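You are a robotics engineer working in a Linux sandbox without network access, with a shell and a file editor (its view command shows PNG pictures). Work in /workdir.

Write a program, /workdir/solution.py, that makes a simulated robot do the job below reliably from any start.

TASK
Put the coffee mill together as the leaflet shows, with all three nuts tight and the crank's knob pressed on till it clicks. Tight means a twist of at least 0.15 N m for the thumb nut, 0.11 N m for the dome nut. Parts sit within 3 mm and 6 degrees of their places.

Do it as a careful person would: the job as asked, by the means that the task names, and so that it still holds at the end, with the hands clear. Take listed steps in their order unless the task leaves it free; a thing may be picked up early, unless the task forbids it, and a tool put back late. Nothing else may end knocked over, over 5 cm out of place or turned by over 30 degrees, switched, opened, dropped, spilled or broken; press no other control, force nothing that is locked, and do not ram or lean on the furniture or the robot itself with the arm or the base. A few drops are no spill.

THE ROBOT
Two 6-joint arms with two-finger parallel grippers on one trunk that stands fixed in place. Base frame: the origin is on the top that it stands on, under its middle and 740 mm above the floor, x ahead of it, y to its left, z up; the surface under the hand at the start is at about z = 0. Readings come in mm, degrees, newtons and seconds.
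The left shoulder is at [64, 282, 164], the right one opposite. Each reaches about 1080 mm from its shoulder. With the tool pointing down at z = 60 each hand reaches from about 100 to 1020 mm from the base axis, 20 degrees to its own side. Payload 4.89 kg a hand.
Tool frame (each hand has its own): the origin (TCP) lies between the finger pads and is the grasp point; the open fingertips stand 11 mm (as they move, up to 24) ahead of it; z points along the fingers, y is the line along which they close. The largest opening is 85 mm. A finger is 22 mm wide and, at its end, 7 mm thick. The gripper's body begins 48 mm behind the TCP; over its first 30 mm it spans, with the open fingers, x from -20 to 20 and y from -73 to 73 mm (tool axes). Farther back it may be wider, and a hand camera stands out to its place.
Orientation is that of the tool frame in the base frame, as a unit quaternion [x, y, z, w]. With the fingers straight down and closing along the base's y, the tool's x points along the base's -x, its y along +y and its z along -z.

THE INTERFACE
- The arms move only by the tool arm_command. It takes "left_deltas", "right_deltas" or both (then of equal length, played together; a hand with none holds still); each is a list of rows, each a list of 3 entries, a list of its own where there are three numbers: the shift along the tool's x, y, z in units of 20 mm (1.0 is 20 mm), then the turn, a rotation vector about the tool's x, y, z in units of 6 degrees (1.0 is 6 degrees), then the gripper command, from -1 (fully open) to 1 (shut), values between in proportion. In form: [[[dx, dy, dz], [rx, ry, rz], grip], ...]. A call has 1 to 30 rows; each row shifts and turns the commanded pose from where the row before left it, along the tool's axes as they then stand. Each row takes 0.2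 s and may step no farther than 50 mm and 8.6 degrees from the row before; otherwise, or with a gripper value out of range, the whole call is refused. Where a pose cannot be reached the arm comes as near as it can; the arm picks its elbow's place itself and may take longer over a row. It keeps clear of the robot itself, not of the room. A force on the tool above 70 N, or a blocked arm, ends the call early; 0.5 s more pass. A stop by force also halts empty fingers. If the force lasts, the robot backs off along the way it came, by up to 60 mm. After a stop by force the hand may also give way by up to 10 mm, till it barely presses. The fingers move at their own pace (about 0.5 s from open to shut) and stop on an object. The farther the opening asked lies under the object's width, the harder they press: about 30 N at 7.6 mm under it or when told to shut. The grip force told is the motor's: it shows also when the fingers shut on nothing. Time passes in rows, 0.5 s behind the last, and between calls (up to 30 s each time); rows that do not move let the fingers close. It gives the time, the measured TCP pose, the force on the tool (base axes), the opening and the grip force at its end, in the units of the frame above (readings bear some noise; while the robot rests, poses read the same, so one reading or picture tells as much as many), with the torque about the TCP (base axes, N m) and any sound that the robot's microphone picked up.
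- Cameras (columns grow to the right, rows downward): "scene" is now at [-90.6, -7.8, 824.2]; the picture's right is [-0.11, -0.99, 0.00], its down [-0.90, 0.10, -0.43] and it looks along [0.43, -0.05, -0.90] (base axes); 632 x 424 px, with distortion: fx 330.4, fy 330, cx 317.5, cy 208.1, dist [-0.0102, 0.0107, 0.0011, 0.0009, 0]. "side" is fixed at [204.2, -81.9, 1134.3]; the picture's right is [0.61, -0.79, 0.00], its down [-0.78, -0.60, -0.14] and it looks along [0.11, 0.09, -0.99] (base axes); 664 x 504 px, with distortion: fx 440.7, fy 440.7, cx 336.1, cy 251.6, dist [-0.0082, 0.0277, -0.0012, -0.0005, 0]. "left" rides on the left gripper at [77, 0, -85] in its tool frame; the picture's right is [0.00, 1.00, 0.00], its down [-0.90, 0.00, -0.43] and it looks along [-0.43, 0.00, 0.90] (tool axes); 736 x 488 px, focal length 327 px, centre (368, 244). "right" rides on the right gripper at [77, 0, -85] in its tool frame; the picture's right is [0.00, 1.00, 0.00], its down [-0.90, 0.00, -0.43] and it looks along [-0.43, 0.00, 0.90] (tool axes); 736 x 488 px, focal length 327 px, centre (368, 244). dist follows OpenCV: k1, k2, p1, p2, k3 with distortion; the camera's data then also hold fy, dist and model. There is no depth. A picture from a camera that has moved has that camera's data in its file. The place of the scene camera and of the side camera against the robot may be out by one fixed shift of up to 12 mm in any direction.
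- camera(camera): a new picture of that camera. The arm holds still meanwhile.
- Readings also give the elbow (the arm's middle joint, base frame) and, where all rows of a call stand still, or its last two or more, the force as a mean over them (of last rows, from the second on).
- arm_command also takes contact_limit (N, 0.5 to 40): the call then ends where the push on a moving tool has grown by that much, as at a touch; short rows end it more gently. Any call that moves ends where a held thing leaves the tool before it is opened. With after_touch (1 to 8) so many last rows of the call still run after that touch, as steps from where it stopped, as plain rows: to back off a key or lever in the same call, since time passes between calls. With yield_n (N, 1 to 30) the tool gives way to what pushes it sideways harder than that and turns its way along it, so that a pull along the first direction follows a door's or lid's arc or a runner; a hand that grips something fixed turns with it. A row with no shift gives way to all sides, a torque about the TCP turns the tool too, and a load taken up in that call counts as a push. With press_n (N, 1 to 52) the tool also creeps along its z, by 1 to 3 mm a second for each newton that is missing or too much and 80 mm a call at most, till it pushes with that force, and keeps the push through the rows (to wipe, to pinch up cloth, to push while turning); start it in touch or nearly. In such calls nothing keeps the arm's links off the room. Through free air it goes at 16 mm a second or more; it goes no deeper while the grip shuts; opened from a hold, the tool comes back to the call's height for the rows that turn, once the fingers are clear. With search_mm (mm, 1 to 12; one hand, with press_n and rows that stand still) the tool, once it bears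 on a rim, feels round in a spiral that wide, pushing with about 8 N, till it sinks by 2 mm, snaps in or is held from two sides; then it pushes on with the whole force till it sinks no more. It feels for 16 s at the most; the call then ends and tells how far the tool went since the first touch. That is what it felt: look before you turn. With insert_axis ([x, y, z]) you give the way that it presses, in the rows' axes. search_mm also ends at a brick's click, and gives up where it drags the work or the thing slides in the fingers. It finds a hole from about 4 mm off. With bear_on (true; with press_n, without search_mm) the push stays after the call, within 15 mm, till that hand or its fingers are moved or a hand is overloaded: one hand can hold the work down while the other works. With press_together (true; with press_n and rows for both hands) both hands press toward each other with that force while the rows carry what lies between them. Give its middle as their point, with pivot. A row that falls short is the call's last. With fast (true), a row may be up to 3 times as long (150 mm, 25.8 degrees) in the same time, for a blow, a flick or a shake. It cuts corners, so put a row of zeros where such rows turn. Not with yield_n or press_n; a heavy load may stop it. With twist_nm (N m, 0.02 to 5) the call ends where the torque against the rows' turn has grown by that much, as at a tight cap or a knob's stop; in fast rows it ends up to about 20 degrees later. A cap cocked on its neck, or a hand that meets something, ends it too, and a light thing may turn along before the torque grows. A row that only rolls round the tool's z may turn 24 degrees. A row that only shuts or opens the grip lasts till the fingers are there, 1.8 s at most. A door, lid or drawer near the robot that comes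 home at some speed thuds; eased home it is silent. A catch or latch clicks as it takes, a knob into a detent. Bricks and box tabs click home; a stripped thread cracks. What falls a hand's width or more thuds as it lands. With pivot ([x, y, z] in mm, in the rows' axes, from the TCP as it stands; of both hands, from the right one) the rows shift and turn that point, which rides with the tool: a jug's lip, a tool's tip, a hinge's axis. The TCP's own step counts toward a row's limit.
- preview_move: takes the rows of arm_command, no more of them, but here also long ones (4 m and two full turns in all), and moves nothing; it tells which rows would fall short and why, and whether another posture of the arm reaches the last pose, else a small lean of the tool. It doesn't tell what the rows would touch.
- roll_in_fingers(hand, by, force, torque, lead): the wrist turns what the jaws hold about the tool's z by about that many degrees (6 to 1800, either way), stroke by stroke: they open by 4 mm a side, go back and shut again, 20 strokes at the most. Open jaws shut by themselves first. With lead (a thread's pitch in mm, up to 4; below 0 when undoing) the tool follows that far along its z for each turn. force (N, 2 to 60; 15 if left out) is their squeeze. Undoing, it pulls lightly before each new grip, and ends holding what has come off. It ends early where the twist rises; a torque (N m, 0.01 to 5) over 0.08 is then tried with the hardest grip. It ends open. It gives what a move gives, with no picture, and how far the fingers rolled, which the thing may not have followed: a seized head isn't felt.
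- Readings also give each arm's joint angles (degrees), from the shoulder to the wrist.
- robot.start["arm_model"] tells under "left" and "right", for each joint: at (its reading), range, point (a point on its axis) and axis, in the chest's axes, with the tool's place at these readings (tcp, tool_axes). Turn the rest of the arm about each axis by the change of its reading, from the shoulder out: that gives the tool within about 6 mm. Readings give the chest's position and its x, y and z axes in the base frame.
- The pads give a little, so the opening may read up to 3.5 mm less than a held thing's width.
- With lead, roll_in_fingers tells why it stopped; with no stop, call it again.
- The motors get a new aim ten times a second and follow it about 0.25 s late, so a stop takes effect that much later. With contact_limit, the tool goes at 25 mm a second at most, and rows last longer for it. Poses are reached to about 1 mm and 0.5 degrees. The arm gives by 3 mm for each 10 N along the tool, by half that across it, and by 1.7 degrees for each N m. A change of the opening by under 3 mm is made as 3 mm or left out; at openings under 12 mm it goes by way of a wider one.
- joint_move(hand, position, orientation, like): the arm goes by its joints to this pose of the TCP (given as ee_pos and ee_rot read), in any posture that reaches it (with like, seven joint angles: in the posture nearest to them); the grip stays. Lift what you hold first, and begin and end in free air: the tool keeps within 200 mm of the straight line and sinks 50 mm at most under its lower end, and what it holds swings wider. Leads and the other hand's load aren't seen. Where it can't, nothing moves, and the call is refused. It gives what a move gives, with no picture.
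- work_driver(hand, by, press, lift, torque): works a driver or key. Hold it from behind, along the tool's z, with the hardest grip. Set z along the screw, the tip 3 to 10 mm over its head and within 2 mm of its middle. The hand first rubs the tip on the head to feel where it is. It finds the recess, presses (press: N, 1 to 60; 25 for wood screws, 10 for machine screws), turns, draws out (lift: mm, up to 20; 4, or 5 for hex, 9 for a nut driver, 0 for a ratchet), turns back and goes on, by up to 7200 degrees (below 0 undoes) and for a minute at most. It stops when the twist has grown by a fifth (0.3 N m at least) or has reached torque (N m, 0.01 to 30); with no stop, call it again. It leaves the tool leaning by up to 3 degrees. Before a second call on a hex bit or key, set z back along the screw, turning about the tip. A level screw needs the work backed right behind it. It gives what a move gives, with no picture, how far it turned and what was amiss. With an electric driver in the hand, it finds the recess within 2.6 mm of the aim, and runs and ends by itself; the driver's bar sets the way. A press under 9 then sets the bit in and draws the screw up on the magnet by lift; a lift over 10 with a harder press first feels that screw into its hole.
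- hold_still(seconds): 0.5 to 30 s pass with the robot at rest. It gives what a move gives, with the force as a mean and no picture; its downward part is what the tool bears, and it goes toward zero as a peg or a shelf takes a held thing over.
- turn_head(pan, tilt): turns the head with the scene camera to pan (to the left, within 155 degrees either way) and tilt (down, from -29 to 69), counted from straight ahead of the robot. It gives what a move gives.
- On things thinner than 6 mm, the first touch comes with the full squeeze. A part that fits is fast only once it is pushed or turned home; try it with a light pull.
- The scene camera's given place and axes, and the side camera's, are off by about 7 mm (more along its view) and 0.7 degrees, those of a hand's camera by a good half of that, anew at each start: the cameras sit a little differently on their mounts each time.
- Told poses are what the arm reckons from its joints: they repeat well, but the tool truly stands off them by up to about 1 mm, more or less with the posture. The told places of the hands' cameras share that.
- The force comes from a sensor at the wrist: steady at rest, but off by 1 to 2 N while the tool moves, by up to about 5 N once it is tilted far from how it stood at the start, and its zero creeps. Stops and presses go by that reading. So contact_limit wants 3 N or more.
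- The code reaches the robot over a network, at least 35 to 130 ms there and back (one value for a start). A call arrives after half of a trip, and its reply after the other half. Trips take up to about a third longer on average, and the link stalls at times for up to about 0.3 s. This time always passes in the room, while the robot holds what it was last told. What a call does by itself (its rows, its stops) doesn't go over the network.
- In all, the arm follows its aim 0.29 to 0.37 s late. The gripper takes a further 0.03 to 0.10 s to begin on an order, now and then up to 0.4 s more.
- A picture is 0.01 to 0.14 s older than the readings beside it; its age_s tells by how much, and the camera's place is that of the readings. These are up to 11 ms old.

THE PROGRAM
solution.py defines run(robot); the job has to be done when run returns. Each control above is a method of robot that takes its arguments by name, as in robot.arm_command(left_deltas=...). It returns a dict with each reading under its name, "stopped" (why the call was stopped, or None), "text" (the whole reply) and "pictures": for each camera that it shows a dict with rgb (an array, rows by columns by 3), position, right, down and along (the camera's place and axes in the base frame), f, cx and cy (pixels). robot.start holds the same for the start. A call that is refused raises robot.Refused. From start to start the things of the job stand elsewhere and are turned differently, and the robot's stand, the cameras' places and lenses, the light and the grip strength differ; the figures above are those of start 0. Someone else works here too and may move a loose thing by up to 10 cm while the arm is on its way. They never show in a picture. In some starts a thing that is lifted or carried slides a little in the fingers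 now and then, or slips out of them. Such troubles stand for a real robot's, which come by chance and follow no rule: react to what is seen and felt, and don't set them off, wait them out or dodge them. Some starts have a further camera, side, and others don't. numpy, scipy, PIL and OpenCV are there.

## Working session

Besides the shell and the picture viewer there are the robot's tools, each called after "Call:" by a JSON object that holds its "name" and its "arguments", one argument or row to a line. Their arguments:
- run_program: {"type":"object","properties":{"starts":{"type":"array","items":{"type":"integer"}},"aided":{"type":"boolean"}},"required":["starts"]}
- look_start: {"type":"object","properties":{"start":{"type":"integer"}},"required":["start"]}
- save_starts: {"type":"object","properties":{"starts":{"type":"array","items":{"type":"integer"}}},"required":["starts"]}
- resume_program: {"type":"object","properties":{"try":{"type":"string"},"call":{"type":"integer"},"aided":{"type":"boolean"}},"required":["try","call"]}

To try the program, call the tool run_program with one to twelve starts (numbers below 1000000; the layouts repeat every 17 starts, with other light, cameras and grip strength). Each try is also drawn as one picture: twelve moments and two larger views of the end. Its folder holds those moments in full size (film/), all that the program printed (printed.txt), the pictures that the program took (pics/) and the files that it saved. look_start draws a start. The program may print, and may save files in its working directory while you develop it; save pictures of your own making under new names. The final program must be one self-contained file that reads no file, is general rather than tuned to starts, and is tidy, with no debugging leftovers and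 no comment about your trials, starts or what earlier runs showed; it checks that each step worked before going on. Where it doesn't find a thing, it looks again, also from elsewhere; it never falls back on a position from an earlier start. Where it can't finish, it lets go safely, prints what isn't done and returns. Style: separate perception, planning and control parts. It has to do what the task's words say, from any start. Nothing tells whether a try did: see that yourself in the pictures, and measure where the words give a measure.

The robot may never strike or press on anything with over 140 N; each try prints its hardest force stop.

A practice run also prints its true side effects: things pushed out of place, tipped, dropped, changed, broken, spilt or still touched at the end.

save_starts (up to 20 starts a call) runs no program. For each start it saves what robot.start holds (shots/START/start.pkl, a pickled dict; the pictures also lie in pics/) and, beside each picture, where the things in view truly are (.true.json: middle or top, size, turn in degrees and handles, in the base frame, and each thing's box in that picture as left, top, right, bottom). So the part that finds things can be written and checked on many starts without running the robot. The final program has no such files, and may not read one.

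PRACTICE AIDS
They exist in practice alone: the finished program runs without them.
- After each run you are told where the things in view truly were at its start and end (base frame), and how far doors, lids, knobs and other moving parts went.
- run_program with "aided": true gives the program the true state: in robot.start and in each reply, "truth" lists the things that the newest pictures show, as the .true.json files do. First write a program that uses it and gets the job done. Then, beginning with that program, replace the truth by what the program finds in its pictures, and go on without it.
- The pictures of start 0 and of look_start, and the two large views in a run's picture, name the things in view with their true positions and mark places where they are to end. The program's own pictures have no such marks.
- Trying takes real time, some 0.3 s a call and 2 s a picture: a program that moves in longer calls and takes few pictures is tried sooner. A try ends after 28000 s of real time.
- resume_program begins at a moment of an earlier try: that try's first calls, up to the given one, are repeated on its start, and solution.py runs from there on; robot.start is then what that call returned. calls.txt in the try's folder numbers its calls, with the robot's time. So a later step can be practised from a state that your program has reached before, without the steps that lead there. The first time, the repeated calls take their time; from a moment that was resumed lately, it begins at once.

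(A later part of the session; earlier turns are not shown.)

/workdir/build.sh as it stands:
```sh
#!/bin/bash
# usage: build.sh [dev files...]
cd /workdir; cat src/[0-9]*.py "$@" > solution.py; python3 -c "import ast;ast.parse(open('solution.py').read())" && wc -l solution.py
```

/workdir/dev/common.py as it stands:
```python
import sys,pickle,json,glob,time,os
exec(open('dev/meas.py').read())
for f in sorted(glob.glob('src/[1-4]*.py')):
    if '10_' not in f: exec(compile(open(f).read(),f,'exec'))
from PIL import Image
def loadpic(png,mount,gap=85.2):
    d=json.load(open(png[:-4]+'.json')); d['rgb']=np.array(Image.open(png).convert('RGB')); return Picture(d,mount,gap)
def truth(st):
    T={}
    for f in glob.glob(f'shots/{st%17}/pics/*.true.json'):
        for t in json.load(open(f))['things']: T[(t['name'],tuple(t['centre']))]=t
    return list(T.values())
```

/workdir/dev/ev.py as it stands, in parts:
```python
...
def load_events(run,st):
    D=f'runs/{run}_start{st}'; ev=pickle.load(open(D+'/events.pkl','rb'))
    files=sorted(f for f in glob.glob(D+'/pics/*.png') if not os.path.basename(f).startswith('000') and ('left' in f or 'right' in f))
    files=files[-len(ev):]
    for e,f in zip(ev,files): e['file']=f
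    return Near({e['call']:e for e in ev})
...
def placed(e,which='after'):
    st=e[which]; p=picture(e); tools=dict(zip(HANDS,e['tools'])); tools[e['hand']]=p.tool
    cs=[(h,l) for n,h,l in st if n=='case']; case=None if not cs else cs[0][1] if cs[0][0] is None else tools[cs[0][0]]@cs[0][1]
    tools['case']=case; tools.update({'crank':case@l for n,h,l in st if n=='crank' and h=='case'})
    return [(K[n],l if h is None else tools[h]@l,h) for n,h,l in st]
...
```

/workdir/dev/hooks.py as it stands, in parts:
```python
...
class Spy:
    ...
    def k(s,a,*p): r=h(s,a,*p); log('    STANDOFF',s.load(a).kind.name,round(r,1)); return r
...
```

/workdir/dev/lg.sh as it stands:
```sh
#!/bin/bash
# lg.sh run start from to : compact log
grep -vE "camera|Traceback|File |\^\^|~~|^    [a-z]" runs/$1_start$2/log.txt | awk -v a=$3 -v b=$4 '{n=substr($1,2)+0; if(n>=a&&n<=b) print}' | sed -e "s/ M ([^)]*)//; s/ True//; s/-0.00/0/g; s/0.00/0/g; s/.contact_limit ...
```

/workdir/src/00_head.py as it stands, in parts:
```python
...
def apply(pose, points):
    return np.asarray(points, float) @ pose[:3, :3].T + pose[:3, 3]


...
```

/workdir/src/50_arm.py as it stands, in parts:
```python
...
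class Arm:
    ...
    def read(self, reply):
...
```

```bash
cd /workdir && cat > /tmp/a.py <<'E'
import sys; sys.argv=['x']; __name__='m'
exec(open('/workdir/dev/ev.py').read())
np.set_printoptions(precision=1,suppress=True,linewidth=160)
def show(st,a,b,names):
    ev=load_events('020',st)
    for c in sorted(ev):
        if a<=c<=b:
            e=ev[c]; print(st,c,[(t['name'][-6:],t['centre'],t['yaw'],t['tilt']) for t in e['truth'] if t['name'] in names],[(k.name[:6],apply(P,k.solid.middle)) for k,P,h in placed(e) if any(k.name in n for n in names)])
show('117',144,181,['mill bridge','burr shaft'])
show('34',146,166,['thumb nut'])
show('39',140,152,['mill bridge','burr shaft'])
E
python /tmp/a.py | sed 's/array//g' | cut -c1-260; dev/lg.sh 020 117 162 181 200
```

```text
117 146 [(' shaft', [345.0, -79.0, 120.0], -69.0, 0), ('bridge', [374.0, 365.0, 5.0], 15.0, 0)] [('bridge', ([373.9, 364.7,   4.3])), ('burr s', ([346.7, -78.5, 119.4]))]
117 152 [(' shaft', [345.0, -79.0, 120.0], -69.0, 0), ('bridge', [395.0, 315.0, 5.0], 16.0, 0)] [('bridge', ([373.9, 364.7,   4.2])), ('burr s', ([346.7, -78.5, 119.4]))]
117 154 [(' shaft', [345.0, -79.0, 120.0], -69.0, 0), ('bridge', [395.0, 315.0, 5.0], 16.0, 0)] [('bridge', ([373.9, 364.7,   4.2])), ('burr s', ([346.7, -78.5, 119.4]))]
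117 156 [(' shaft', [345.0, -79.0, 120.0], -69.0, 0), ('bridge', [395.0, 315.0, 5.0], 16.0, 0)] [('bridge', ([394. , 315.6,   4.4])), ('burr s', ([346.7, -78.5, 119.4]))]
117 158 [(' shaft', [345.0, -79.0, 120.0], -69.0, 0), ('bridge', [395.0, 315.0, 5.0], 16.0, 0)] [('bridge', ([394. , 315.6,   4.4])), ('burr s', ([345.3, -78.6, 118.6]))]
117 160 [(' shaft', [345.0, -79.0, 120.0], -69.0, 0), ('bridge', [395.0, 315.0, 5.0], 16.0, 0)] [('bridge', ([393.9, 314.9,   4.4])), ('burr s', ([345.3, -78.6, 118.6]))]
117 163 [(' shaft', [345.0, -79.0, 120.0], -69.0, 0), ('bridge', [394.0, 315.0, 5.0], 16.0, 0)] [('bridge', ([394.1, 314.9,   4.7])), ('burr s', ([345.3, -78.6, 118.6]))]
117 165 [(' shaft', [345.0, -79.0, 120.0], -69.0, 0), ('bridge', [347.0, -79.0, 197.0], -75.0, 0)] [('bridge', ([346.4, -79. , 197.2])), ('burr s', ([346.2, -78.3, 118.5]))]
117 168 [(' shaft', [344.0, -79.0, 121.0], -70.0, 1), ('bridge', [345.0, -80.0, 163.0], -76.0, 0)] [('bridge', ([344.8, -80.1, 162.2])), ('burr s', ([345.8, -78.6, 118.4]))]
117 170 [(' shaft', [346.0, -79.0, 120.0], -70.0, 0), ('bridge', [344.0, -79.0, 194.0], -75.0, 0)] [('bridge', ([344.4, -79.1, 193.9])), ('burr s', ([346.3, -78.5, 118.3]))]
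117 173 [(' shaft', [345.0, -80.0, 121.0], -70.0, 1), ('bridge', [347.0, -82.0, 163.0], -75.0, 1)] [('bridge', ([346.8, -81.6, 162.2])), ('burr s', ([346.2, -78.3, 118.1]))]
117 175 [(' shaft', [346.0, -79.0, 120.0], -71.0, 0), ('bridge', [346.0, -82.0, 194.0], -74.0, 1)] [('bridge', ([346.1, -81.1, 193.2])), ('burr s', ([345.9, -77.9, 118.3]))]
117 177 [(' shaft', [346.0, -79.0, 120.0], -71.0, 0), ('bridge', [346.0, -79.0, 153.0], -74.0, 0)] [('bridge', ([346. , -78.4, 153.8])), ('burr s', ([346.1, -78.4, 118.1]))]
117 180 [(' shaft', [344.0, -78.0, 121.0], -69.0, 1), ('bridge', [344.0, -77.0, 135.0], -75.0, 0)] [('bridge', ([343.8, -78.3, 132.8])), ('burr s', ([343.8, -78.3, 118.6]))]
34 146 [('mb nut', [365.0, 263.0, 7.0], -144.0, 0), ('mb nut', [314.0, 159.0, 7.0], -19.0, 0)] [('thumb ', ([312.9, 159.2,   7. ])), ('thumb ', ([363.8, 262.6,   7. ]))]
34 148 [('mb nut', [365.0, 263.0, 7.0], -144.0, 0), ('mb nut', [369.0, 157.0, 7.0], -19.0, 0)] [('thumb ', ([311.3, 156.6,   7. ])), ('thumb ', ([363.8, 262.6,   7. ]))]
34 155 [('mb nut', [365.0, 263.0, 7.0], -144.0, 0), ('mb nut', [369.0, 157.0, 7.0], -19.0, 0)] [('thumb ', ([311.3, 156.6,   6.8])), ('thumb ', ([363.8, 262.6,   7. ]))]
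34 157 [('mb nut', [365.0, 263.0, 7.0], -144.0, 0), ('mb nut', [369.0, 157.0, 7.0], -19.0, 0)] [('thumb ', ([311.3, 156.6,   6.8])), ('thumb ', ([363.8, 262.6,   7. ]))]
34 159 [('mb nut', [365.0, 263.0, 7.0], -144.0, 0), ('mb nut', [369.0, 157.0, 7.0], -19.0, 0)] [('thumb ', ([368.2, 154.8,   7. ])), ('thumb ', ([364.3, 260.1,   7. ]))]
34 161 [('mb nut', [365.0, 263.0, 7.0], -144.0, 0), ('mb nut', [369.0, 157.0, 7.0], -19.0, 0)] [('thumb ', ([368.2, 154.8,   7. ])), ('thumb ', ([364.3, 260.1,   7. ]))]
34 163 [('mb nut', [365.0, 263.0, 7.0], -144.0, 0), ('mb nut', [369.0, 157.0, 7.0], -19.0, 0)] [('thumb ', ([368.6, 155.8,   6.9])), ('thumb ', ([364.3, 260.1,   7. ]))]
34 165 [('mb nut', [365.0, 263.0, 7.0], -144.0, 0), ('mb nut', [369.0, 157.0, 7.0], -19.0, 0)] [('thumb ', ([368.6, 155.8,   6.9])), ('thumb ', ([364.3, 260.1,   7. ]))]
39 140 [(' shaft', [381.0, -20.0, 120.0], -158.0, 0), ('bridge', [496.0, 263.0, 5.0], 63.0, 0)] [('bridge', ([495.9, 263.7,   4.5])), ('burr s', ([380.7, -20.2, 121. ]))]
39 142 [(' shaft', [381.0, -20.0, 120.0], -158.0, 0), ('bridge', [380.0, -20.0, 199.0], 45.0, 0)] [('bridge', ([380.2, -19.5, 198.9])), ('burr s', ([380.4, -20.8, 120.2]))]
39 145 [(' shaft', [381.0, -19.0, 121.0], -158.0, 1), ('bridge', [380.0, -19.0, 162.0], 43.0, 1)] [('bridge', ([380.2, -19.1, 162.5])), ('burr s', ([380.5, -20.6, 119.9]))]
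39 148 [(' shaft', [381.0, -20.0, 120.0], -158.0, 0), ('bridge', [379.0, -20.0, 195.0], 44.0, 0)] [('bridge', ([379. , -19.5, 194.8])), ('burr s', ([380.5, -20.8, 119.6]))]
39 150 [(' shaft', [381.0, -20.0, 120.0], -158.0, 0), ('bridge', [381.0, -21.0, 158.0], 44.0, 0)] [('bridge', ([381. , -20.5, 157.6])), ('burr s', ([380.7, -20.5, 119.8]))]
[162 420s] l 1  pos (393.5 314.9 25.1) F (-1.3 0.1 0.1) gap 24.0
[163 420s]     gauge_gripped bridge None change (0.49 -0.03 0 0 0 -0.01) at (394.1 314.9 0.2) sup 0.64/0.89
[164 424s] l 20  pos (345.8 -78.9 217.6) F (-0.7 -0.2 -1.5) gap 24.0
[165 424s]     gauge_carried bridge 0.1 change (0.06 -0.01 0.02 0 0.01 -0.03) at (346.4 -79.0 192.7) sup 0.76/1.00 0.77/1.00 0.77/1.00
[165 424s]     spot case change (0.82 0.28 -0.11 0 0 -0.25) at (346.2 -78.3 -1.8) sup 0.78/0.50
[166 428s] l 9 {cl: 4.0} pos (346.2 -78.7 182.7) F (-0.8 0.1 1.0) gap 24.0 | ROW 9 : touch
[166 428s]     STANDOFF bridge 29.3
[167 445s] l 3 {'press_n': 10, 'insert_axis': '(0 0 1.00)', 'search_mm': 2} pos (344.5 -79.9 182.7) F (0.4 0.0 4.0) gap 24.0 | the left tool went since the first touch: [-1.7, -1.1, 0.1]
[168 445s]     gauge_carried bridge 0.1 change (0.01 0.01 -0.01 0 0.01 0.01) at (344.8 -80.1 157.7) sup 0.69/1.00 0.71/1.00 0.70/1.00
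[168 445s]     spot case change (-0.31 -0.24 -0.09 0 0 0.01) at (345.8 -78.6 -1.9) sup 0.75/0.44
[168 445s]     STANDOFF bridge 29.6
[169 446s] l 2  pos (343.6 -79.0 214.2) F (-0.8 0.0 -2.3) gap 24.0
[170 446s]     gauge_carried bridge 0.1 change (-0.01 0 -0.04 0 0.01 0) at (344.4 -79.1 189.4) sup 0.78/1.00 0.78/1.00 0.78/1.00
[170 446s]     spot case change (0.41 0.05 -0.04 0 0 0.03) at (346.3 -78.5 -1.9) sup 0.78/0.47
[171 449s] l 9 {cl: 4.0} pos (346.5 -79.0 182.7) F (-0.5 -0.1 0.6) gap 24.0 | ROW 9 : touch
[171 449s]     STANDOFF bridge 29.4
[172 467s] l 3 {'press_n': 10, 'insert_axis': '(0 0 1.00)', 'search_mm': 3} pos (346.3 -81.8 183.0) F (-0.4 1.5 7.5) gap 24.0 | the left tool went since the first touch: [0.3, -2.6, 0.3]
[173 467s]     gauge_carried bridge 0.1 change (0.02 -0.01 0 0 0 -0.03) at (346.8 -81.6 157.7) sup 0.75/1.00 0.75/1.00 0.75/1.00
[173 467s]     spot case change (-0.05 0.23 -0.18 0 0 -0.01) at (346.2 -78.3 -2.1) sup 0.75/0.45
[173 467s]     STANDOFF bridge 29.8
[174 468s] l 2  pos (345.9 -81.2 213.9) F (-1.0 -0.3 -1.9) gap 24.0
[175 468s]     gauge_carried bridge 0.1 change (0 0.01 0.01 0 0 0.02) at (346.1 -81.1 188.7) sup 0.78/1.00 0.78/1.00 0.78/1.00
[175 468s]     spot case change (-0.32 0.38 0.18 0 0 0.01) at (345.9 -77.9 -1.9) sup 0.77/0.51
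[176 471s] l 9 {cl: 4.0} pos (345.7 -78.7 175.0) F (-0.2 -0.2 -1.4) gap 24.0
[177 471s]     gauge_carried bridge 0.3 change (0.17 -0.04 0.18 0 0.01 0.03) at (346.0 -78.4 149.3) sup 0.61/1.00 0.68/1.00 0.68/1.00
[177 471s]     spot case change (0.20 -0.50 -0.22 0 0 0) at (346.1 -78.4 -2.1) sup 0.77/0.44
[178 473s] l 7 {cl: 4.0} pos (345.4 -78.5 156.4) F (-0.4 0.1 -1.3) gap 24.0 | ROW 7 : touch
[178 473s]     STANDOFF bridge 3.2
[179 491s] l 3 {'press_n': 10, 'insert_axis': '(0 0 1.00)', 'search_mm': 4} pos (343.9 -77.1 152.1) F (-5.8 -6.2 5.6) gap 24.0 | the left tool went since the first touch: [-1.7, 1.5, -4.2]
[180 491s]     gauge_carried bridge 0.3 change (0.02 0.06 -0.12 0 -0.01 0.03) at (344.2 -77.0 126.7) sup 0.54/1.00 0.59/1.00 0.59/1.00
[180 491s]     spot case change (-2.29 0.13 0.47 0 0 0.67) at (343.8 -78.3 -1.7) sup 0.75/0.46
[180 491s]     STANDOFF bridge -1.6
[181 493s] l 1  pos (343.9 -77.2 152.1) F (-0.2 -0.1 -0.3) gap 41.6
```

```bash
cd /workdir && ./build.sh && cp solution.py /workdir/v/final_a.py && grep -n "#" solution.py | grep -v "# ===\|# --" ; grep -n "print(\|open(\|truth\|pickle" solution.py; python -c "
import runpy; d=runpy.run_path('solution.py'); print('run' in d)"
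```

```text
2427 solution.py
29:# Geometry
351:# The mill's parts
557:# Perception
1034:# Planning
1377:# Control
1348:def footprint(low, high, step=10.0):
1356:    under = footprint((-66, -66), (66, 66))
1357:    lane = footprint((-56, -205), (56, -66))
1643:        arm.taken, arm.imprint = load.local, Imprint(picture, load.kind.solid, load.pose)
2379:                print(f"Trying again: {trouble}.")
2424:        print("The coffee mill is put together.")
2426:        print(f"Stopped: {trouble}. Not done: " + "; ".join(name for name, _ in steps) + ".")
True
```

Call:
{"name": "run_program", "arguments": {
  "starts": [44,46,47,48,49,50,55,51,58,59,53,62]
}}

```text
start 44: the program ran to its end; ended at 944 s after 351 calls; force stops 0; side effects: none; picture: runs/021_start44/film.png
truly, at the start (base frame, mm): coffee mill case middle [168.0, -68.0, 74.0], turned -2.0 degrees; grounds drawer middle [157.0, 144.0, 23.0], turned 38.0 degrees; burr shaft middle [249.0, -245.0, 58.0], turned 87.0 degrees; ring burr middle [315.0, -289.0, 10.0], turned 7.0 degrees; copper hopper middle [387.0, -12.0, 20.0], turned 100.0 degrees; mill bridge middle [447.0, 211.0, 5.0], turned 94.0 degrees; nylon bush middle [396.0, 95.0, 5.0], turned -79.0 degrees; setting wheel middle [168.0, -352.0, 4.0], turned 19.0 degrees; mill crank middle [209.0, 310.0, 13.0], turned -48.0 degrees; thumb nut middle [334.0, 155.0, 7.0], turned 16.0 degrees; thumb nut middle [528.0, 244.0, 7.0], turned -11.0 degrees; dome nut middle [483.0, -49.0, 10.0], turned -20.0 degrees; crank knob middle [387.0, -406.0, 15.0], turned -174.0 degrees; mill leaflet middle [624.0, -44.0, 133.0], turned -89.0 degrees; tap leaflet middle [434.0, -770.0, 133.0], turned -90.0 degrees
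truly, at the end (base frame, mm): coffee mill case middle [258.0, -79.0, 74.0], turned 38.0 degrees; grounds drawer middle [270.0, -95.0, 37.0], turned 37.0 degrees; burr shaft middle [258.0, -79.0, 121.0], turned -59.0 degrees; ring burr middle [257.0, -80.0, 90.0], turned -2.0 degrees; copper hopper middle [258.0, -79.0, 107.0], turned 87.0 degrees; mill bridge middle [258.0, -79.0, 134.0], turned 38.0 degrees; nylon bush middle [258.0, -79.0, 143.0], turned -105.0 degrees; setting wheel middle [257.0, -79.0, 152.0], turned 70.0 degrees; mill crank middle [232.0, -45.0, 170.0], turned 127.0 degrees; thumb nut middle [301.0, -46.0, 146.0], turned 169.0 degrees; thumb nut middle [214.0, -113.0, 146.0], turned 143.0 degrees; dome nut middle [257.0, -78.0, 180.0], turned -89.0 degrees; crank knob middle [205.0, -11.0, 188.0], turned -67.0 degrees; spacer sleeve middle [445.0, 485.0, 22.0], turned 90.0 degrees; espresso coffee pod middle [345.0, 433.0, 22.0], turned -64.0 degrees; espresso coffee pod middle [345.0, 515.0, 22.0], turned -81.0 degrees
The coffee mill is put together.

start 46: the program ran to its end; ended at 1055 s after 414 calls; force stops 0; side effects: none; picture: runs/021_start46/film.png
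truly, at the start (base frame, mm): coffee mill case middle [418.0, -52.0, 74.0], turned 101.0 degrees; grounds drawer middle [328.0, 241.0, 23.0], turned 176.0 degrees; burr shaft middle [201.0, -10.0, 58.0], turned 26.0 degrees; ring burr middle [165.0, -122.0, 10.0], turned -107.0 degrees; copper hopper middle [559.0, -248.0, 20.0], turned -6.0 degrees; mill bridge middle [394.0, 86.0, 5.0], turned 15.0 degrees; nylon bush middle [436.0, 190.0, 5.0], turned 75.0 degrees; setting wheel middle [263.0, -181.0, 4.0], turned -99.0 degrees; mill crank middle [273.0, 430.0, 13.0], turned 64.0 degrees; thumb nut middle [542.0, 338.0, 7.0], turned -26.0 degrees; thumb nut middle [197.0, 170.0, 7.0], turned -170.0 degrees; dome nut middle [305.0, -101.0, 10.0], turned 87.0 degrees; crank knob middle [363.0, -209.0, 15.0], turned 4.0 degrees; mill leaflet middle [630.0, 56.0, 133.0], turned -90.0 degrees
truly, at the end (base frame, mm): coffee mill case middle [323.0, -4.0, 74.0], turned 170.0 degrees; grounds drawer middle [327.0, 15.0, 37.0], turned 169.0 degrees; burr shaft middle [323.0, -5.0, 121.0], turned -108.0 degrees; ring burr middle [323.0, -5.0, 90.0], turned -133.0 degrees; copper hopper middle [323.0, -6.0, 107.0], turned -43.0 degrees; mill bridge middle [323.0, -5.0, 134.0], turned -11.0 degrees; nylon bush middle [323.0, -5.0, 143.0], turned 34.0 degrees; setting wheel middle [323.0, -6.0, 152.0], turned -113.0 degrees; mill crank middle [315.0, -47.0, 170.0], turned -101.0 degrees; thumb nut middle [377.0, -14.0, 146.0], turned 65.0 degrees; thumb nut middle [269.0, 6.0, 146.0], turned -73.0 degrees; dome nut middle [323.0, -6.0, 180.0], turned 88.0 degrees; crank knob middle [306.0, -90.0, 187.0], turned 38.0 degrees; tap leaflet middle [434.0, -670.0, 133.0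], turned -90.0 degrees; espresso coffee pod middle [345.0, 533.0, 22.0], turned -64.0 degrees; spacer sleeve middle [445.0, 585.0, 22.0], turned 90.0 degrees
Trying again: the thumb nut slipped out of the fingers.
Trying again: the knob is not free: the fingers do not get down to it.
Trying again: the knob is not free: the fingers do not get down to it.
The coffee mill is put together.

start 47: the program ran to its end; ended at 1099 s after 396 calls; force stops 0; side effects: none; picture: runs/021_start47/film.png
truly, at the start (base frame, mm): coffee mill case middle [264.0, -35.0, 74.0], turned 92.0 degrees; grounds drawer middle [334.0, 109.0, 23.0], turned -93.0 degrees; burr shaft middle [135.0, -109.0, 58.0], turned -37.0 degrees; ring burr middle [465.0, -393.0, 10.0], turned -6.0 degrees; copper hopper middle [443.0, -103.0, 20.0], turned -87.0 degrees; mill bridge middle [395.0, 289.0, 5.0], turned 165.0 degrees; nylon bush middle [154.0, 172.0, 5.0], turned 18.0 degrees; setting wheel middle [326.0, -241.0, 4.0], turned -92.0 degrees; mill crank middle [106.0, 252.0, 13.0], turned 156.0 degrees; thumb nut middle [371.0, 204.0, 7.0], turned 45.0 degrees; thumb nut middle [413.0, 1.0, 7.0], turned -5.0 degrees; dome nut middle [394.0, -291.0, 10.0], turned 159.0 degrees; crank knob middle [337.0, -175.0, 15.0], turned 0.0 degrees; mill leaflet middle [614.0, 26.0, 133.0], turned -89.0 degrees
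truly, at the end (base frame, mm): coffee mill case middle [300.0, -43.0, 74.0], turned 162.0 degrees; grounds drawer middle [305.0, -25.0, 37.0], turned 162.0 degrees; burr shaft middle [299.0, -44.0, 121.0], turned 155.0 degrees; ring burr middle [300.0, -43.0, 90.0], turned -24.0 degrees; copper hopper middle [300.0, -42.0, 107.0], turned -93.0 degrees; mill bridge middle [299.0, -43.0, 134.0], turned 161.0 degrees; nylon bush middle [299.0, -44.0, 143.0], turned -55.0 degrees; setting wheel middle [299.0, -44.0, 152.0], turned -124.0 degrees; mill crank middle [286.0, -84.0, 170.0], turned -108.0 degrees; thumb nut middle [352.0, -61.0, 146.0], turned -169.0 degrees; thumb nut middle [248.0, -26.0, 146.0], turned -156.0 degrees; dome nut middle [299.0, -44.0, 180.0], turned 160.0 degrees; crank knob middle [273.0, -125.0, 188.0], turned 19.0 degrees; spacer sleeve middle [445.0, 485.0, 22.0], turned 90.0 degrees; espresso coffee pod middle [345.0, 433.0, 22.0], turned -64.0 degrees; espresso coffee pod middle [345.0, 515.0, 22.0], turned -81.0 degrees
Trying again: the crank is not as it seemed: the fingers closed to 19.6 mm on it.
The coffee mill is put together.

start 48: the program ran to its end; ended at 1060 s after 380 calls; force stops 0; side effects: none; picture: runs/021_start48/film.png
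truly, at the start (base frame, mm): coffee mill case middle [274.0, 35.0, 74.0], turned 6.0 degrees; grounds drawer middle [333.0, 229.0, 23.0], turned 104.0 degrees; burr shaft middle [400.0, -136.0, 58.0], turned 42.0 degrees; ring burr middle [136.0, -13.0, 10.0], turned -62.0 degrees; copper hopper middle [532.0, -378.0, 20.0], turned -23.0 degrees; mill bridge middle [515.0, 275.0, 5.0], turned 170.0 degrees; nylon bush middle [490.0, 194.0, 5.0], turned 73.0 degrees; setting wheel middle [344.0, -327.0, 4.0], turned 69.0 degrees; mill crank middle [435.0, 91.0, 13.0], turned 82.0 degrees; thumb nut middle [145.0, 261.0, 7.0], turned -55.0 degrees; thumb nut middle [225.0, 155.0, 7.0], turned -15.0 degrees; dome nut middle [414.0, -218.0, 10.0], turned 96.0 degrees; crank knob middle [219.0, -262.0, 15.0], turned 17.0 degrees; mill leaflet middle [632.0, -20.0, 133.0], turned -90.0 degrees; espresso coffee pod middle [345.0, 483.0, 22.0], turned -64.0 degrees; spacer sleeve middle [445.0, 535.0, 22.0], turned 90.0 degrees
truly, at the end (base frame, mm): coffee mill case middle [274.0, 37.0, 74.0], turned 4.0 degrees; grounds drawer middle [277.0, 18.0, 37.0], turned 4.0 degrees; burr shaft middle [274.0, 38.0, 121.0], turned 88.0 degrees; ring burr middle [275.0, 37.0, 90.0], turned 21.0 degrees; copper hopper middle [276.0, 37.0, 107.0], turned -68.0 degrees; mill bridge middle [275.0, 37.0, 134.0], turned -175.0 degrees; nylon bush middle [275.0, 37.0, 143.0], turned 35.0 degrees; setting wheel middle [275.0, 38.0, 152.0], turned 73.0 degrees; mill crank middle [271.0, 79.0, 171.0], turned 95.0 degrees; thumb nut middle [220.0, 33.0, 146.0], turned 145.0 degrees; thumb nut middle [329.0, 42.0, 146.0], turned 168.0 degrees; dome nut middle [275.0, 38.0, 180.0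], turned -77.0 degrees; crank knob middle [268.0, 123.0, 188.0], turned 28.0 degrees; espresso coffee pod middle [345.0, 483.0, 22.0], turned -64.0 degrees; spacer sleeve middle [445.0, 535.0, 22.0], turned 90.0 degrees; espresso coffee pod middle [345.0, 565.0, 22.0], turned -81.0 degrees
Trying again: the dome nut slipped out of the fingers.
The coffee mill is put together.

start 49: the program ran to its end; ended at 1034 s after 391 calls; force stops 0; side effects: none; picture: runs/021_start49/film.png
truly, at the start (base frame, mm): coffee mill case middle [265.0, -157.0, 74.0], turned -94.0 degrees; grounds drawer middle [241.0, 191.0, 23.0], turned -91.0 degrees; burr shaft middle [115.0, -9.0, 58.0], turned -10.0 degrees; ring burr middle [275.0, 21.0, 10.0], turned 119.0 degrees; copper hopper middle [395.0, -310.0, 20.0], turned -165.0 degrees; mill bridge middle [374.0, 365.0, 5.0], turned 15.0 degrees; nylon bush middle [117.0, 146.0, 5.0], turned -52.0 degrees; setting wheel middle [183.0, 27.0, 4.0], turned -63.0 degrees; mill crank middle [224.0, 356.0, 13.0], turned -47.0 degrees; thumb nut middle [349.0, 92.0, 7.0], turned 28.0 degrees; thumb nut middle [398.0, 104.0, 7.0], turned -143.0 degrees; dome nut middle [64.0, -216.0, 10.0], turned 87.0 degrees; mill leaflet middle [572.0, 11.0, 133.0], turned -87.0 degrees; tap leaflet middle [384.0, -720.0, 133.0], turned -90.0 degrees
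truly, at the end (base frame, mm): coffee mill case middle [343.0, -78.0, 74.0], turned -76.0 degrees; grounds drawer middle [325.0, -83.0, 37.0], turned -76.0 degrees; burr shaft middle [343.0, -77.0, 121.0], turned 8.0 degrees; ring burr middle [343.0, -78.0, 90.0], turned 93.0 degrees; copper hopper middle [344.0, -77.0, 107.0], turned -111.0 degrees; mill bridge middle [343.0, -78.0, 135.0], turned -76.0 degrees; nylon bush middle [343.0, -77.0, 143.0], turned -98.0 degrees; setting wheel middle [343.0, -77.0, 152.0], turned -49.0 degrees; mill crank middle [384.0, -67.0, 171.0], turned 14.0 degrees; thumb nut middle [356.0, -131.0, 146.0], turned 137.0 degrees; thumb nut middle [330.0, -24.0, 146.0], turned -54.0 degrees; dome nut middle [344.0, -77.0, 180.0], turned -36.0 degrees; crank knob middle [426.0, -56.0, 188.0], turned -40.0 degrees; spacer sleeve middle [395.0, 535.0, 22.0], turned 90.0 degrees; espresso coffee pod middle [295.0, 483.0, 22.0], turned -64.0 degrees; tap leaflet middle [384.0, -720.0, 133.0], turned -90.0 degrees
Trying again: the case slipped out of the fingers.
The coffee mill is put together.

start 50: the program ran to its end; ended at 938 s after 349 calls; force stops 0; side effects: none; picture: runs/021_start50/film.png
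truly, at the start (base frame, mm): coffee mill case middle [259.0, -27.0, 74.0], turned 84.0 degrees; grounds drawer middle [224.0, 290.0, 23.0], turned 104.0 degrees; burr shaft middle [456.0, 1.0, 58.0], turned -65.0 degrees; ring burr middle [282.0, -216.0, 10.0], turned 75.0 degrees; copper hopper middle [409.0, -165.0, 20.0], turned 159.0 degrees; mill bridge middle [368.0, 13.0, 5.0], turned -98.0 degrees; nylon bush middle [136.0, 71.0, 5.0], turned -170.0 degrees; setting wheel middle [280.0, -404.0, 4.0], turned -128.0 degrees; mill crank middle [311.0, 117.0, 13.0], turned 83.0 degrees; thumb nut middle [281.0, -139.0, 7.0], turned -90.0 degrees; thumb nut middle [381.0, 254.0, 7.0], turned -75.0 degrees; dome nut middle [180.0, -235.0, 10.0], turned 85.0 degrees; crank knob middle [517.0, -347.0, 15.0], turned 46.0 degrees; mill leaflet middle [622.0, 21.0, 133.0], turned -89.0 degrees; tap leaflet middle [434.0, -770.0, 133.0], turned -90.0 degrees
truly, at the end (base frame, mm): coffee mill case middle [248.0, -26.0, 74.0], turned 88.0 degrees; grounds drawer middle [268.0, -27.0, 37.0], turned 88.0 degrees; burr shaft middle [248.0, -26.0, 121.0], turned -10.0 degrees; ring burr middle [248.0, -26.0, 90.0], turned 13.0 degrees; copper hopper middle [247.0, -27.0, 107.0], turned 145.0 degrees; mill bridge middle [248.0, -26.0, 135.0], turned -92.0 degrees; nylon bush middle [248.0, -26.0, 143.0], turned 152.0 degrees; setting wheel middle [247.0, -25.0, 152.0], turned -151.0 degrees; mill crank middle [205.0, -23.0, 170.0], turned 176.0 degrees; thumb nut middle [250.0, 29.0, 146.0], turned 41.0 degrees; thumb nut middle [246.0, -81.0, 146.0], turned 68.0 degrees; dome nut middle [247.0, -26.0, 180.0], turned -58.0 degrees; crank knob middle [162.0, -20.0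, 187.0], turned 72.0 degrees; spacer sleeve middle [445.0, 485.0, 22.0], turned 90.0 degrees; espresso coffee pod middle [345.0, 433.0, 22.0], turned -64.0 degrees; espresso coffee pod middle [345.0, 515.0, 22.0], turned -81.0 degrees
The coffee mill is put together.

start 55: the program ran to its end; ended at 995 s after 371 calls; force stops 0; side effects: none; picture: runs/021_start55/film.png
truly, at the start (base frame, mm): coffee mill case middle [238.0, -101.0, 74.0], turned 112.0 degrees; grounds drawer middle [219.0, 95.0, 23.0], turned 47.0 degrees; burr shaft middle [179.0, -291.0, 58.0], turned 180.0 degrees; ring burr middle [492.0, -487.0, 10.0], turned 178.0 degrees; copper hopper middle [420.0, -223.0, 20.0], turned -83.0 degrees; mill bridge middle [480.0, -42.0, 5.0], turned 82.0 degrees; nylon bush middle [429.0, 201.0, 5.0], turned 142.0 degrees; setting wheel middle [389.0, -415.0, 4.0], turned 124.0 degrees; mill crank middle [409.0, 257.0, 13.0], turned 8.0 degrees; thumb nut middle [206.0, 284.0, 7.0], turned 17.0 degrees; thumb nut middle [485.0, 119.0, 7.0], turned 73.0 degrees; dome nut middle [394.0, -23.0, 10.0], turned 7.0 degrees; crank knob middle [346.0, -494.0, 15.0], turned 37.0 degrees; mill leaflet middle [627.0, -124.0, 133.0], turned -90.0 degrees
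truly, at the end (base frame, mm): coffee mill case middle [230.0, -106.0, 74.0], turned 106.0 degrees; grounds drawer middle [249.0, -101.0, 37.0], turned 106.0 degrees; burr shaft middle [230.0, -107.0, 121.0], turned -81.0 degrees; ring burr middle [230.0, -106.0, 90.0], turned -107.0 degrees; copper hopper middle [231.0, -107.0, 107.0], turned -57.0 degrees; mill bridge middle [230.0, -107.0, 134.0], turned 106.0 degrees; nylon bush middle [229.0, -107.0, 143.0], turned 55.0 degrees; setting wheel middle [229.0, -107.0, 152.0], turned -129.0 degrees; mill crank middle [189.0, -118.0, 170.0], turned -164.0 degrees; thumb nut middle [245.0, -159.0, 146.0], turned 125.0 degrees; thumb nut middle [215.0, -53.0, 146.0], turned -14.0 degrees; dome nut middle [228.0, -107.0, 180.0], turned -148.0 degrees; crank knob middle [146.0, -130.0, 187.0], turned 84.0 degrees; spacer sleeve middle [445.0, 435.0, 22.0], turned 90.0 degrees; espresso coffee pod middle [345.0, 465.0, 22.0], turned -81.0 degrees; espresso coffee pod middle [345.0, 383.0, 22.0], turned -64.0 degrees
The coffee mill is put together.

start 51: the program ran to its end; ended at 1104 s after 401 calls; force stops 0; side effects: none; picture: runs/021_start51/film.png
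truly, at the start (base frame, mm): coffee mill case middle [254.0, 8.0, 74.0], turned -93.0 degrees; grounds drawer middle [187.0, 174.0, 23.0], turned 173.0 degrees; burr shaft middle [227.0, -297.0, 58.0], turned -33.0 degrees; ring burr middle [193.0, -399.0, 10.0], turned -124.0 degrees; copper hopper middle [200.0, -177.0, 20.0], turned -120.0 degrees; mill bridge middle [290.0, 375.0, 5.0], turned -177.0 degrees; nylon bush middle [190.0, 358.0, 5.0], turned 119.0 degrees; setting wheel middle [355.0, -335.0, 4.0], turned -175.0 degrees; mill crank middle [131.0, 1.0, 13.0], turned 87.0 degrees; thumb nut middle [365.0, 263.0, 7.0], turned -144.0 degrees; thumb nut middle [314.0, 159.0, 7.0], turned -19.0 degrees; dome nut middle [369.0, -246.0, 10.0], turned 171.0 degrees; crank knob middle [324.0, -187.0, 15.0], turned 84.0 degrees; mill leaflet middle [561.0, 9.0, 133.0], turned -93.0 degrees; spacer sleeve middle [395.0, 535.0, 22.0], turned 90.0 degrees; espresso coffee pod middle [295.0, 483.0, 22.0], turned -64.0 degrees
truly, at the end (base frame, mm): coffee mill case middle [344.0, 17.0, 74.0], turned -122.0 degrees; grounds drawer middle [327.0, 27.0, 37.0], turned -122.0 degrees; burr shaft middle [344.0, 17.0, 121.0], turned -129.0 degrees; ring burr middle [344.0, 16.0, 90.0], turned 115.0 degrees; copper hopper middle [344.0, 17.0, 107.0], turned -90.0 degrees; mill bridge middle [344.0, 17.0, 134.0], turned 58.0 degrees; nylon bush middle [344.0, 17.0, 143.0], turned 38.0 degrees; setting wheel middle [344.0, 16.0, 152.0], turned -168.0 degrees; mill crank middle [380.0, -6.0, 170.0], turned -33.0 degrees; thumb nut middle [373.0, 63.0, 146.0], turned 49.0 degrees; thumb nut middle [315.0, -30.0, 146.0], turned 85.0 degrees; dome nut middle [345.0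, 16.0, 180.0], turned 122.0 degrees; crank knob middle [416.0, -30.0, 188.0], turned 58.0 degrees; spacer sleeve middle [395.0, 535.0, 22.0], turned 90.0 degrees; espresso coffee pod middle [295.0, 483.0, 22.0], turned -64.0 degrees; tap leaflet middle [384.0, -720.0, 133.0], turned -90.0 degrees
Trying again: the drawer slipped out of the fingers.
Trying again: the crank slipped out of the fingers.
The coffee mill is put together.

start 58: the program ran to its end; ended at 1172 s after 442 calls; force stops 0; side effects: none; picture: runs/021_start58/film.png
truly, at the start (base frame, mm): coffee mill case middle [259.0, -37.0, 74.0], turned -81.0 degrees; grounds drawer middle [461.0, 381.0, 23.0], turned 65.0 degrees; burr shaft middle [194.0, -274.0, 10.0], turned 94.0 degrees; ring burr middle [119.0, -32.0, 10.0], turned -25.0 degrees; copper hopper middle [219.0, 137.0, 20.0], turned -171.0 degrees; mill bridge middle [422.0, 197.0, 5.0], turned -95.0 degrees; nylon bush middle [305.0, 95.0, 5.0], turned 106.0 degrees; setting wheel middle [268.0, -306.0, 4.0], turned -108.0 degrees; mill crank middle [229.0, 286.0, 13.0], turned 120.0 degrees; thumb nut middle [265.0, 390.0, 7.0], turned -38.0 degrees; thumb nut middle [28.0, 91.0, 7.0], turned 107.0 degrees; dome nut middle [184.0, -229.0, 10.0], turned -141.0 degrees; crank knob middle [394.0, -92.0, 15.0], turned 5.0 degrees; mill leaflet middle [562.0, 34.0, 133.0], turned -90.0 degrees; spacer sleeve middle [395.0, 535.0, 22.0], turned 90.0 degrees; espresso coffee pod middle [295.0, 483.0, 22.0], turned -64.0 degrees
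truly, at the end (base frame, mm): coffee mill case middle [279.0, -13.0, 74.0], turned -2.0 degrees; grounds drawer middle [278.0, -33.0, 37.0], turned -2.0 degrees; burr shaft middle [279.0, -13.0, 121.0], turned -8.0 degrees; ring burr middle [279.0, -14.0, 90.0], turned -7.0 degrees; copper hopper middle [279.0, -13.0, 107.0], turned -120.0 degrees; mill bridge middle [279.0, -13.0, 134.0], turned -1.0 degrees; nylon bush middle [279.0, -13.0, 143.0], turned 75.0 degrees; setting wheel middle [279.0, -12.0, 152.0], turned -125.0 degrees; mill crank middle [280.0, 29.0, 170.0], turned 89.0 degrees; thumb nut middle [224.0, -12.0, 146.0], turned 2.0 degrees; thumb nut middle [334.0, -15.0, 146.0], turned -60.0 degrees; dome nut middle [279.0, -12.0, 180.0], turned -93.0 degrees; crank knob middle [281.0, 73.0, 188.0], turned 156.0 degrees; spacer sleeve middle [395.0, 535.0, 22.0], turned 90.0 degrees; espresso coffee pod middle [295.0, 483.0, 22.0], turned -64.0 degrees; espresso coffee pod middle [295.0, 565.0, 22.0], turned -81.0 degrees
The coffee mill is put together.

start 59: the program ran to its end; ended at 1028 s after 385 calls; force stops 0; side effects: none; picture: runs/021_start59/film.png
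truly, at the start (base frame, mm): coffee mill case middle [321.0, -197.0, 74.0], turned -38.0 degrees; grounds drawer middle [279.0, 180.0, 23.0], turned 172.0 degrees; burr shaft middle [188.0, -138.0, 58.0], turned -114.0 degrees; ring burr middle [118.0, -282.0, 10.0], turned 62.0 degrees; mill bridge middle [317.0, 288.0, 5.0], turned -5.0 degrees; nylon bush middle [167.0, 108.0, 5.0], turned 12.0 degrees; setting wheel middle [94.0, -121.0, 4.0], turned -67.0 degrees; mill crank middle [91.0, 205.0, 13.0], turned 122.0 degrees; thumb nut middle [375.0, 203.0, 7.0], turned -4.0 degrees; thumb nut middle [315.0, -11.0, 7.0], turned -12.0 degrees; dome nut middle [298.0, 62.0, 10.0], turned 133.0 degrees; crank knob middle [439.0, -410.0, 15.0], turned 136.0 degrees; mill leaflet middle [553.0, -58.0, 133.0], turned -96.0 degrees; tap leaflet middle [384.0, -770.0, 133.0], turned -90.0 degrees
truly, at the end (base frame, mm): coffee mill case middle [321.0, -37.0, 74.0], turned 0.0 degrees; grounds drawer middle [321.0, -57.0, 37.0], turned 0.0 degrees; burr shaft middle [321.0, -36.0, 121.0], turned 173.0 degrees; ring burr middle [322.0, -37.0, 90.0], turned -14.0 degrees; copper hopper middle [322.0, -38.0, 107.0], turned 130.0 degrees; mill bridge middle [321.0, -36.0, 134.0], turned 0.0 degrees; nylon bush middle [321.0, -36.0, 143.0], turned -33.0 degrees; setting wheel middle [321.0, -36.0, 152.0], turned -109.0 degrees; mill crank middle [321.0, 7.0, 170.0], turned 90.0 degrees; thumb nut middle [266.0, -37.0, 146.0], turned -178.0 degrees; thumb nut middle [376.0, -37.0, 146.0], turned 44.0 degrees; dome nut middle [321.0, -35.0, 180.0], turned 115.0 degrees; crank knob middle [321.0, 50.0, 187.0], turned 173.0 degrees; spacer sleeve middle [395.0, 485.0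, 22.0], turned 90.0 degrees; espresso coffee pod middle [295.0, 433.0, 22.0], turned -64.0 degrees; espresso coffee pod middle [295.0, 515.0, 22.0], turned -81.0 degrees
The coffee mill is put together.

start 53: the program ran to its end; ended at 933 s after 346 calls; force stops 0; side effects: none; picture: runs/021_start53/film.png
truly, at the start (base frame, mm): coffee mill case middle [412.0, -80.0, 74.0], turned -1.0 degrees; grounds drawer middle [198.0, 64.0, 23.0], turned -91.0 degrees; burr shaft middle [309.0, -155.0, 58.0], turned -165.0 degrees; ring burr middle [574.0, -364.0, 10.0], turned -31.0 degrees; copper hopper middle [435.0, -337.0, 20.0], turned 90.0 degrees; mill bridge middle [348.0, 159.0, 5.0], turned 76.0 degrees; nylon bush middle [92.0, 264.0, 5.0], turned -50.0 degrees; setting wheel middle [228.0, -307.0, 4.0], turned 133.0 degrees; mill crank middle [455.0, 246.0, 13.0], turned 106.0 degrees; thumb nut middle [207.0, -40.0, 7.0], turned -8.0 degrees; thumb nut middle [305.0, 352.0, 7.0], turned 164.0 degrees; dome nut middle [147.0, -190.0, 10.0], turned 40.0 degrees; crank knob middle [351.0, -244.0, 15.0], turned 84.0 degrees; mill leaflet middle [618.0, -22.0, 133.0], turned -87.0 degrees; tap leaflet middle [434.0, -770.0, 133.0], turned -90.0 degrees
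truly, at the end (base frame, mm): coffee mill case middle [400.0, 0.0, 74.0], turned 7.0 degrees; grounds drawer middle [404.0, -22.0, 37.0], turned 7.0 degrees; burr shaft middle [401.0, 0.0, 121.0], turned 179.0 degrees; ring burr middle [401.0, -1.0, 90.0], turned 66.0 degrees; copper hopper middle [401.0, -1.0, 107.0], turned 87.0 degrees; mill bridge middle [400.0, -1.0, 134.0], turned 6.0 degrees; nylon bush middle [401.0, 0.0, 143.0], turned -106.0 degrees; setting wheel middle [400.0, 0.0, 152.0], turned 75.0 degrees; mill crank middle [396.0, 42.0, 171.0], turned 96.0 degrees; thumb nut middle [455.0, 6.0, 146.0], turned 145.0 degrees; thumb nut middle [346.0, -6.0, 146.0], turned -94.0 degrees; dome nut middle [401.0, 1.0, 180.0], turned 132.0 degrees; crank knob middle [392.0, 85.0, 188.0], turned 53.0 degrees; spacer sleeve middle [445.0, 485.0, 22.0], turned 90.0 degrees; espresso coffee pod middle [345.0, 433.0, 22.0], turned -64.0 degrees; espresso coffee pod middle [345.0, 515.0, 22.0], turned -81.0 degrees
The coffee mill is put together.

start 62: the program ran to its end; ended at 1285 s after 474 calls; force stops 1, the hardest at 70 N; side effects: none; picture: runs/021_start62/film.png
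truly, at the start (base frame, mm): coffee mill case middle [330.0, -40.0, 74.0], turned -90.0 degrees; grounds drawer middle [271.0, 123.0, 23.0], turned 171.0 degrees; burr shaft middle [357.0, -201.0, 58.0], turned -57.0 degrees; copper hopper middle [470.0, -302.0, 20.0], turned 116.0 degrees; mill bridge middle [439.0, 320.0, 5.0], turned -106.0 degrees; nylon bush middle [314.0, 369.0, 5.0], turned -102.0 degrees; setting wheel middle [343.0, -296.0, 4.0], turned -81.0 degrees; mill crank middle [107.0, 234.0, 13.0], turned -130.0 degrees; thumb nut middle [246.0, 311.0, 7.0], turned 23.0 degrees; thumb nut middle [208.0, -78.0, 7.0], turned 28.0 degrees; dome nut middle [184.0, -224.0, 10.0], turned -153.0 degrees; crank knob middle [280.0, -181.0, 15.0], turned -129.0 degrees; mill leaflet middle [588.0, -8.0, 133.0], turned -91.0 degrees
truly, at the end (base frame, mm): coffee mill case middle [338.0, -38.0, 74.0], turned -85.0 degrees; grounds drawer middle [319.0, -40.0, 37.0], turned -85.0 degrees; burr shaft middle [338.0, -38.0, 121.0], turned 179.0 degrees; ring burr middle [338.0, -39.0, 90.0], turned 37.0 degrees; copper hopper middle [338.0, -39.0, 107.0], turned 151.0 degrees; mill bridge middle [338.0, -37.0, 134.0], turned -85.0 degrees; nylon bush middle [339.0, -37.0, 143.0], turned -170.0 degrees; setting wheel middle [339.0, -38.0, 152.0], turned -39.0 degrees; mill crank middle [381.0, -34.0, 170.0], turned 5.0 degrees; thumb nut middle [333.0, 17.0, 146.0], turned 168.0 degrees; thumb nut middle [343.0, -93.0, 146.0], turned 91.0 degrees; dome nut middle [339.0, -38.0, 180.0], turned 123.0 degrees; crank knob middle [424.0, -30.0, 188.0], turned -168.0 degrees; spacer sleeve middle [445.0, 485.0, 22.0], turned 90.0 degrees; espresso coffee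 pod middle [345.0, 433.0, 22.0], turned -64.0 degrees; espresso coffee pod middle [345.0, 515.0, 22.0], turned -81.0 degrees
Trying again: the drawer is no longer in its place.
Trying again: the thumb nut has slid in the fingers.
Trying again: the knob slipped out of the fingers.
The coffee mill is put together.
```

```bash
cd /workdir; ls runs/021_start53 runs/021_start53/film; ls runs/021_start53/pics | wc -l; cat runs/021_start62/printed.txt; grep -vE "camera$|arm_command$|hold_still$" runs/021_start62/calls.txt | head -30
```

```text
runs/021_start53:
calls.txt
film
film.png
pics
printed.txt
solution.py

runs/021_start53/film:
00_0s.png
01_28s.png
02_57s.png
03_115s.png
04_178s.png
05_226s.png
06_298s.png
07_373s.png
08_497s.png
09_617s.png
10_762s.png
11_933s.png
216
Trying again: the drawer is no longer in its place.
Trying again: the thumb nut has slid in the fingers.
Trying again: the knob slipped out of the fingers.
The coffee mill is put together.
208 564.4 s roll_in_fingers
265 751.8 s roll_in_fingers
373 1054.2 s roll_in_fingers
```

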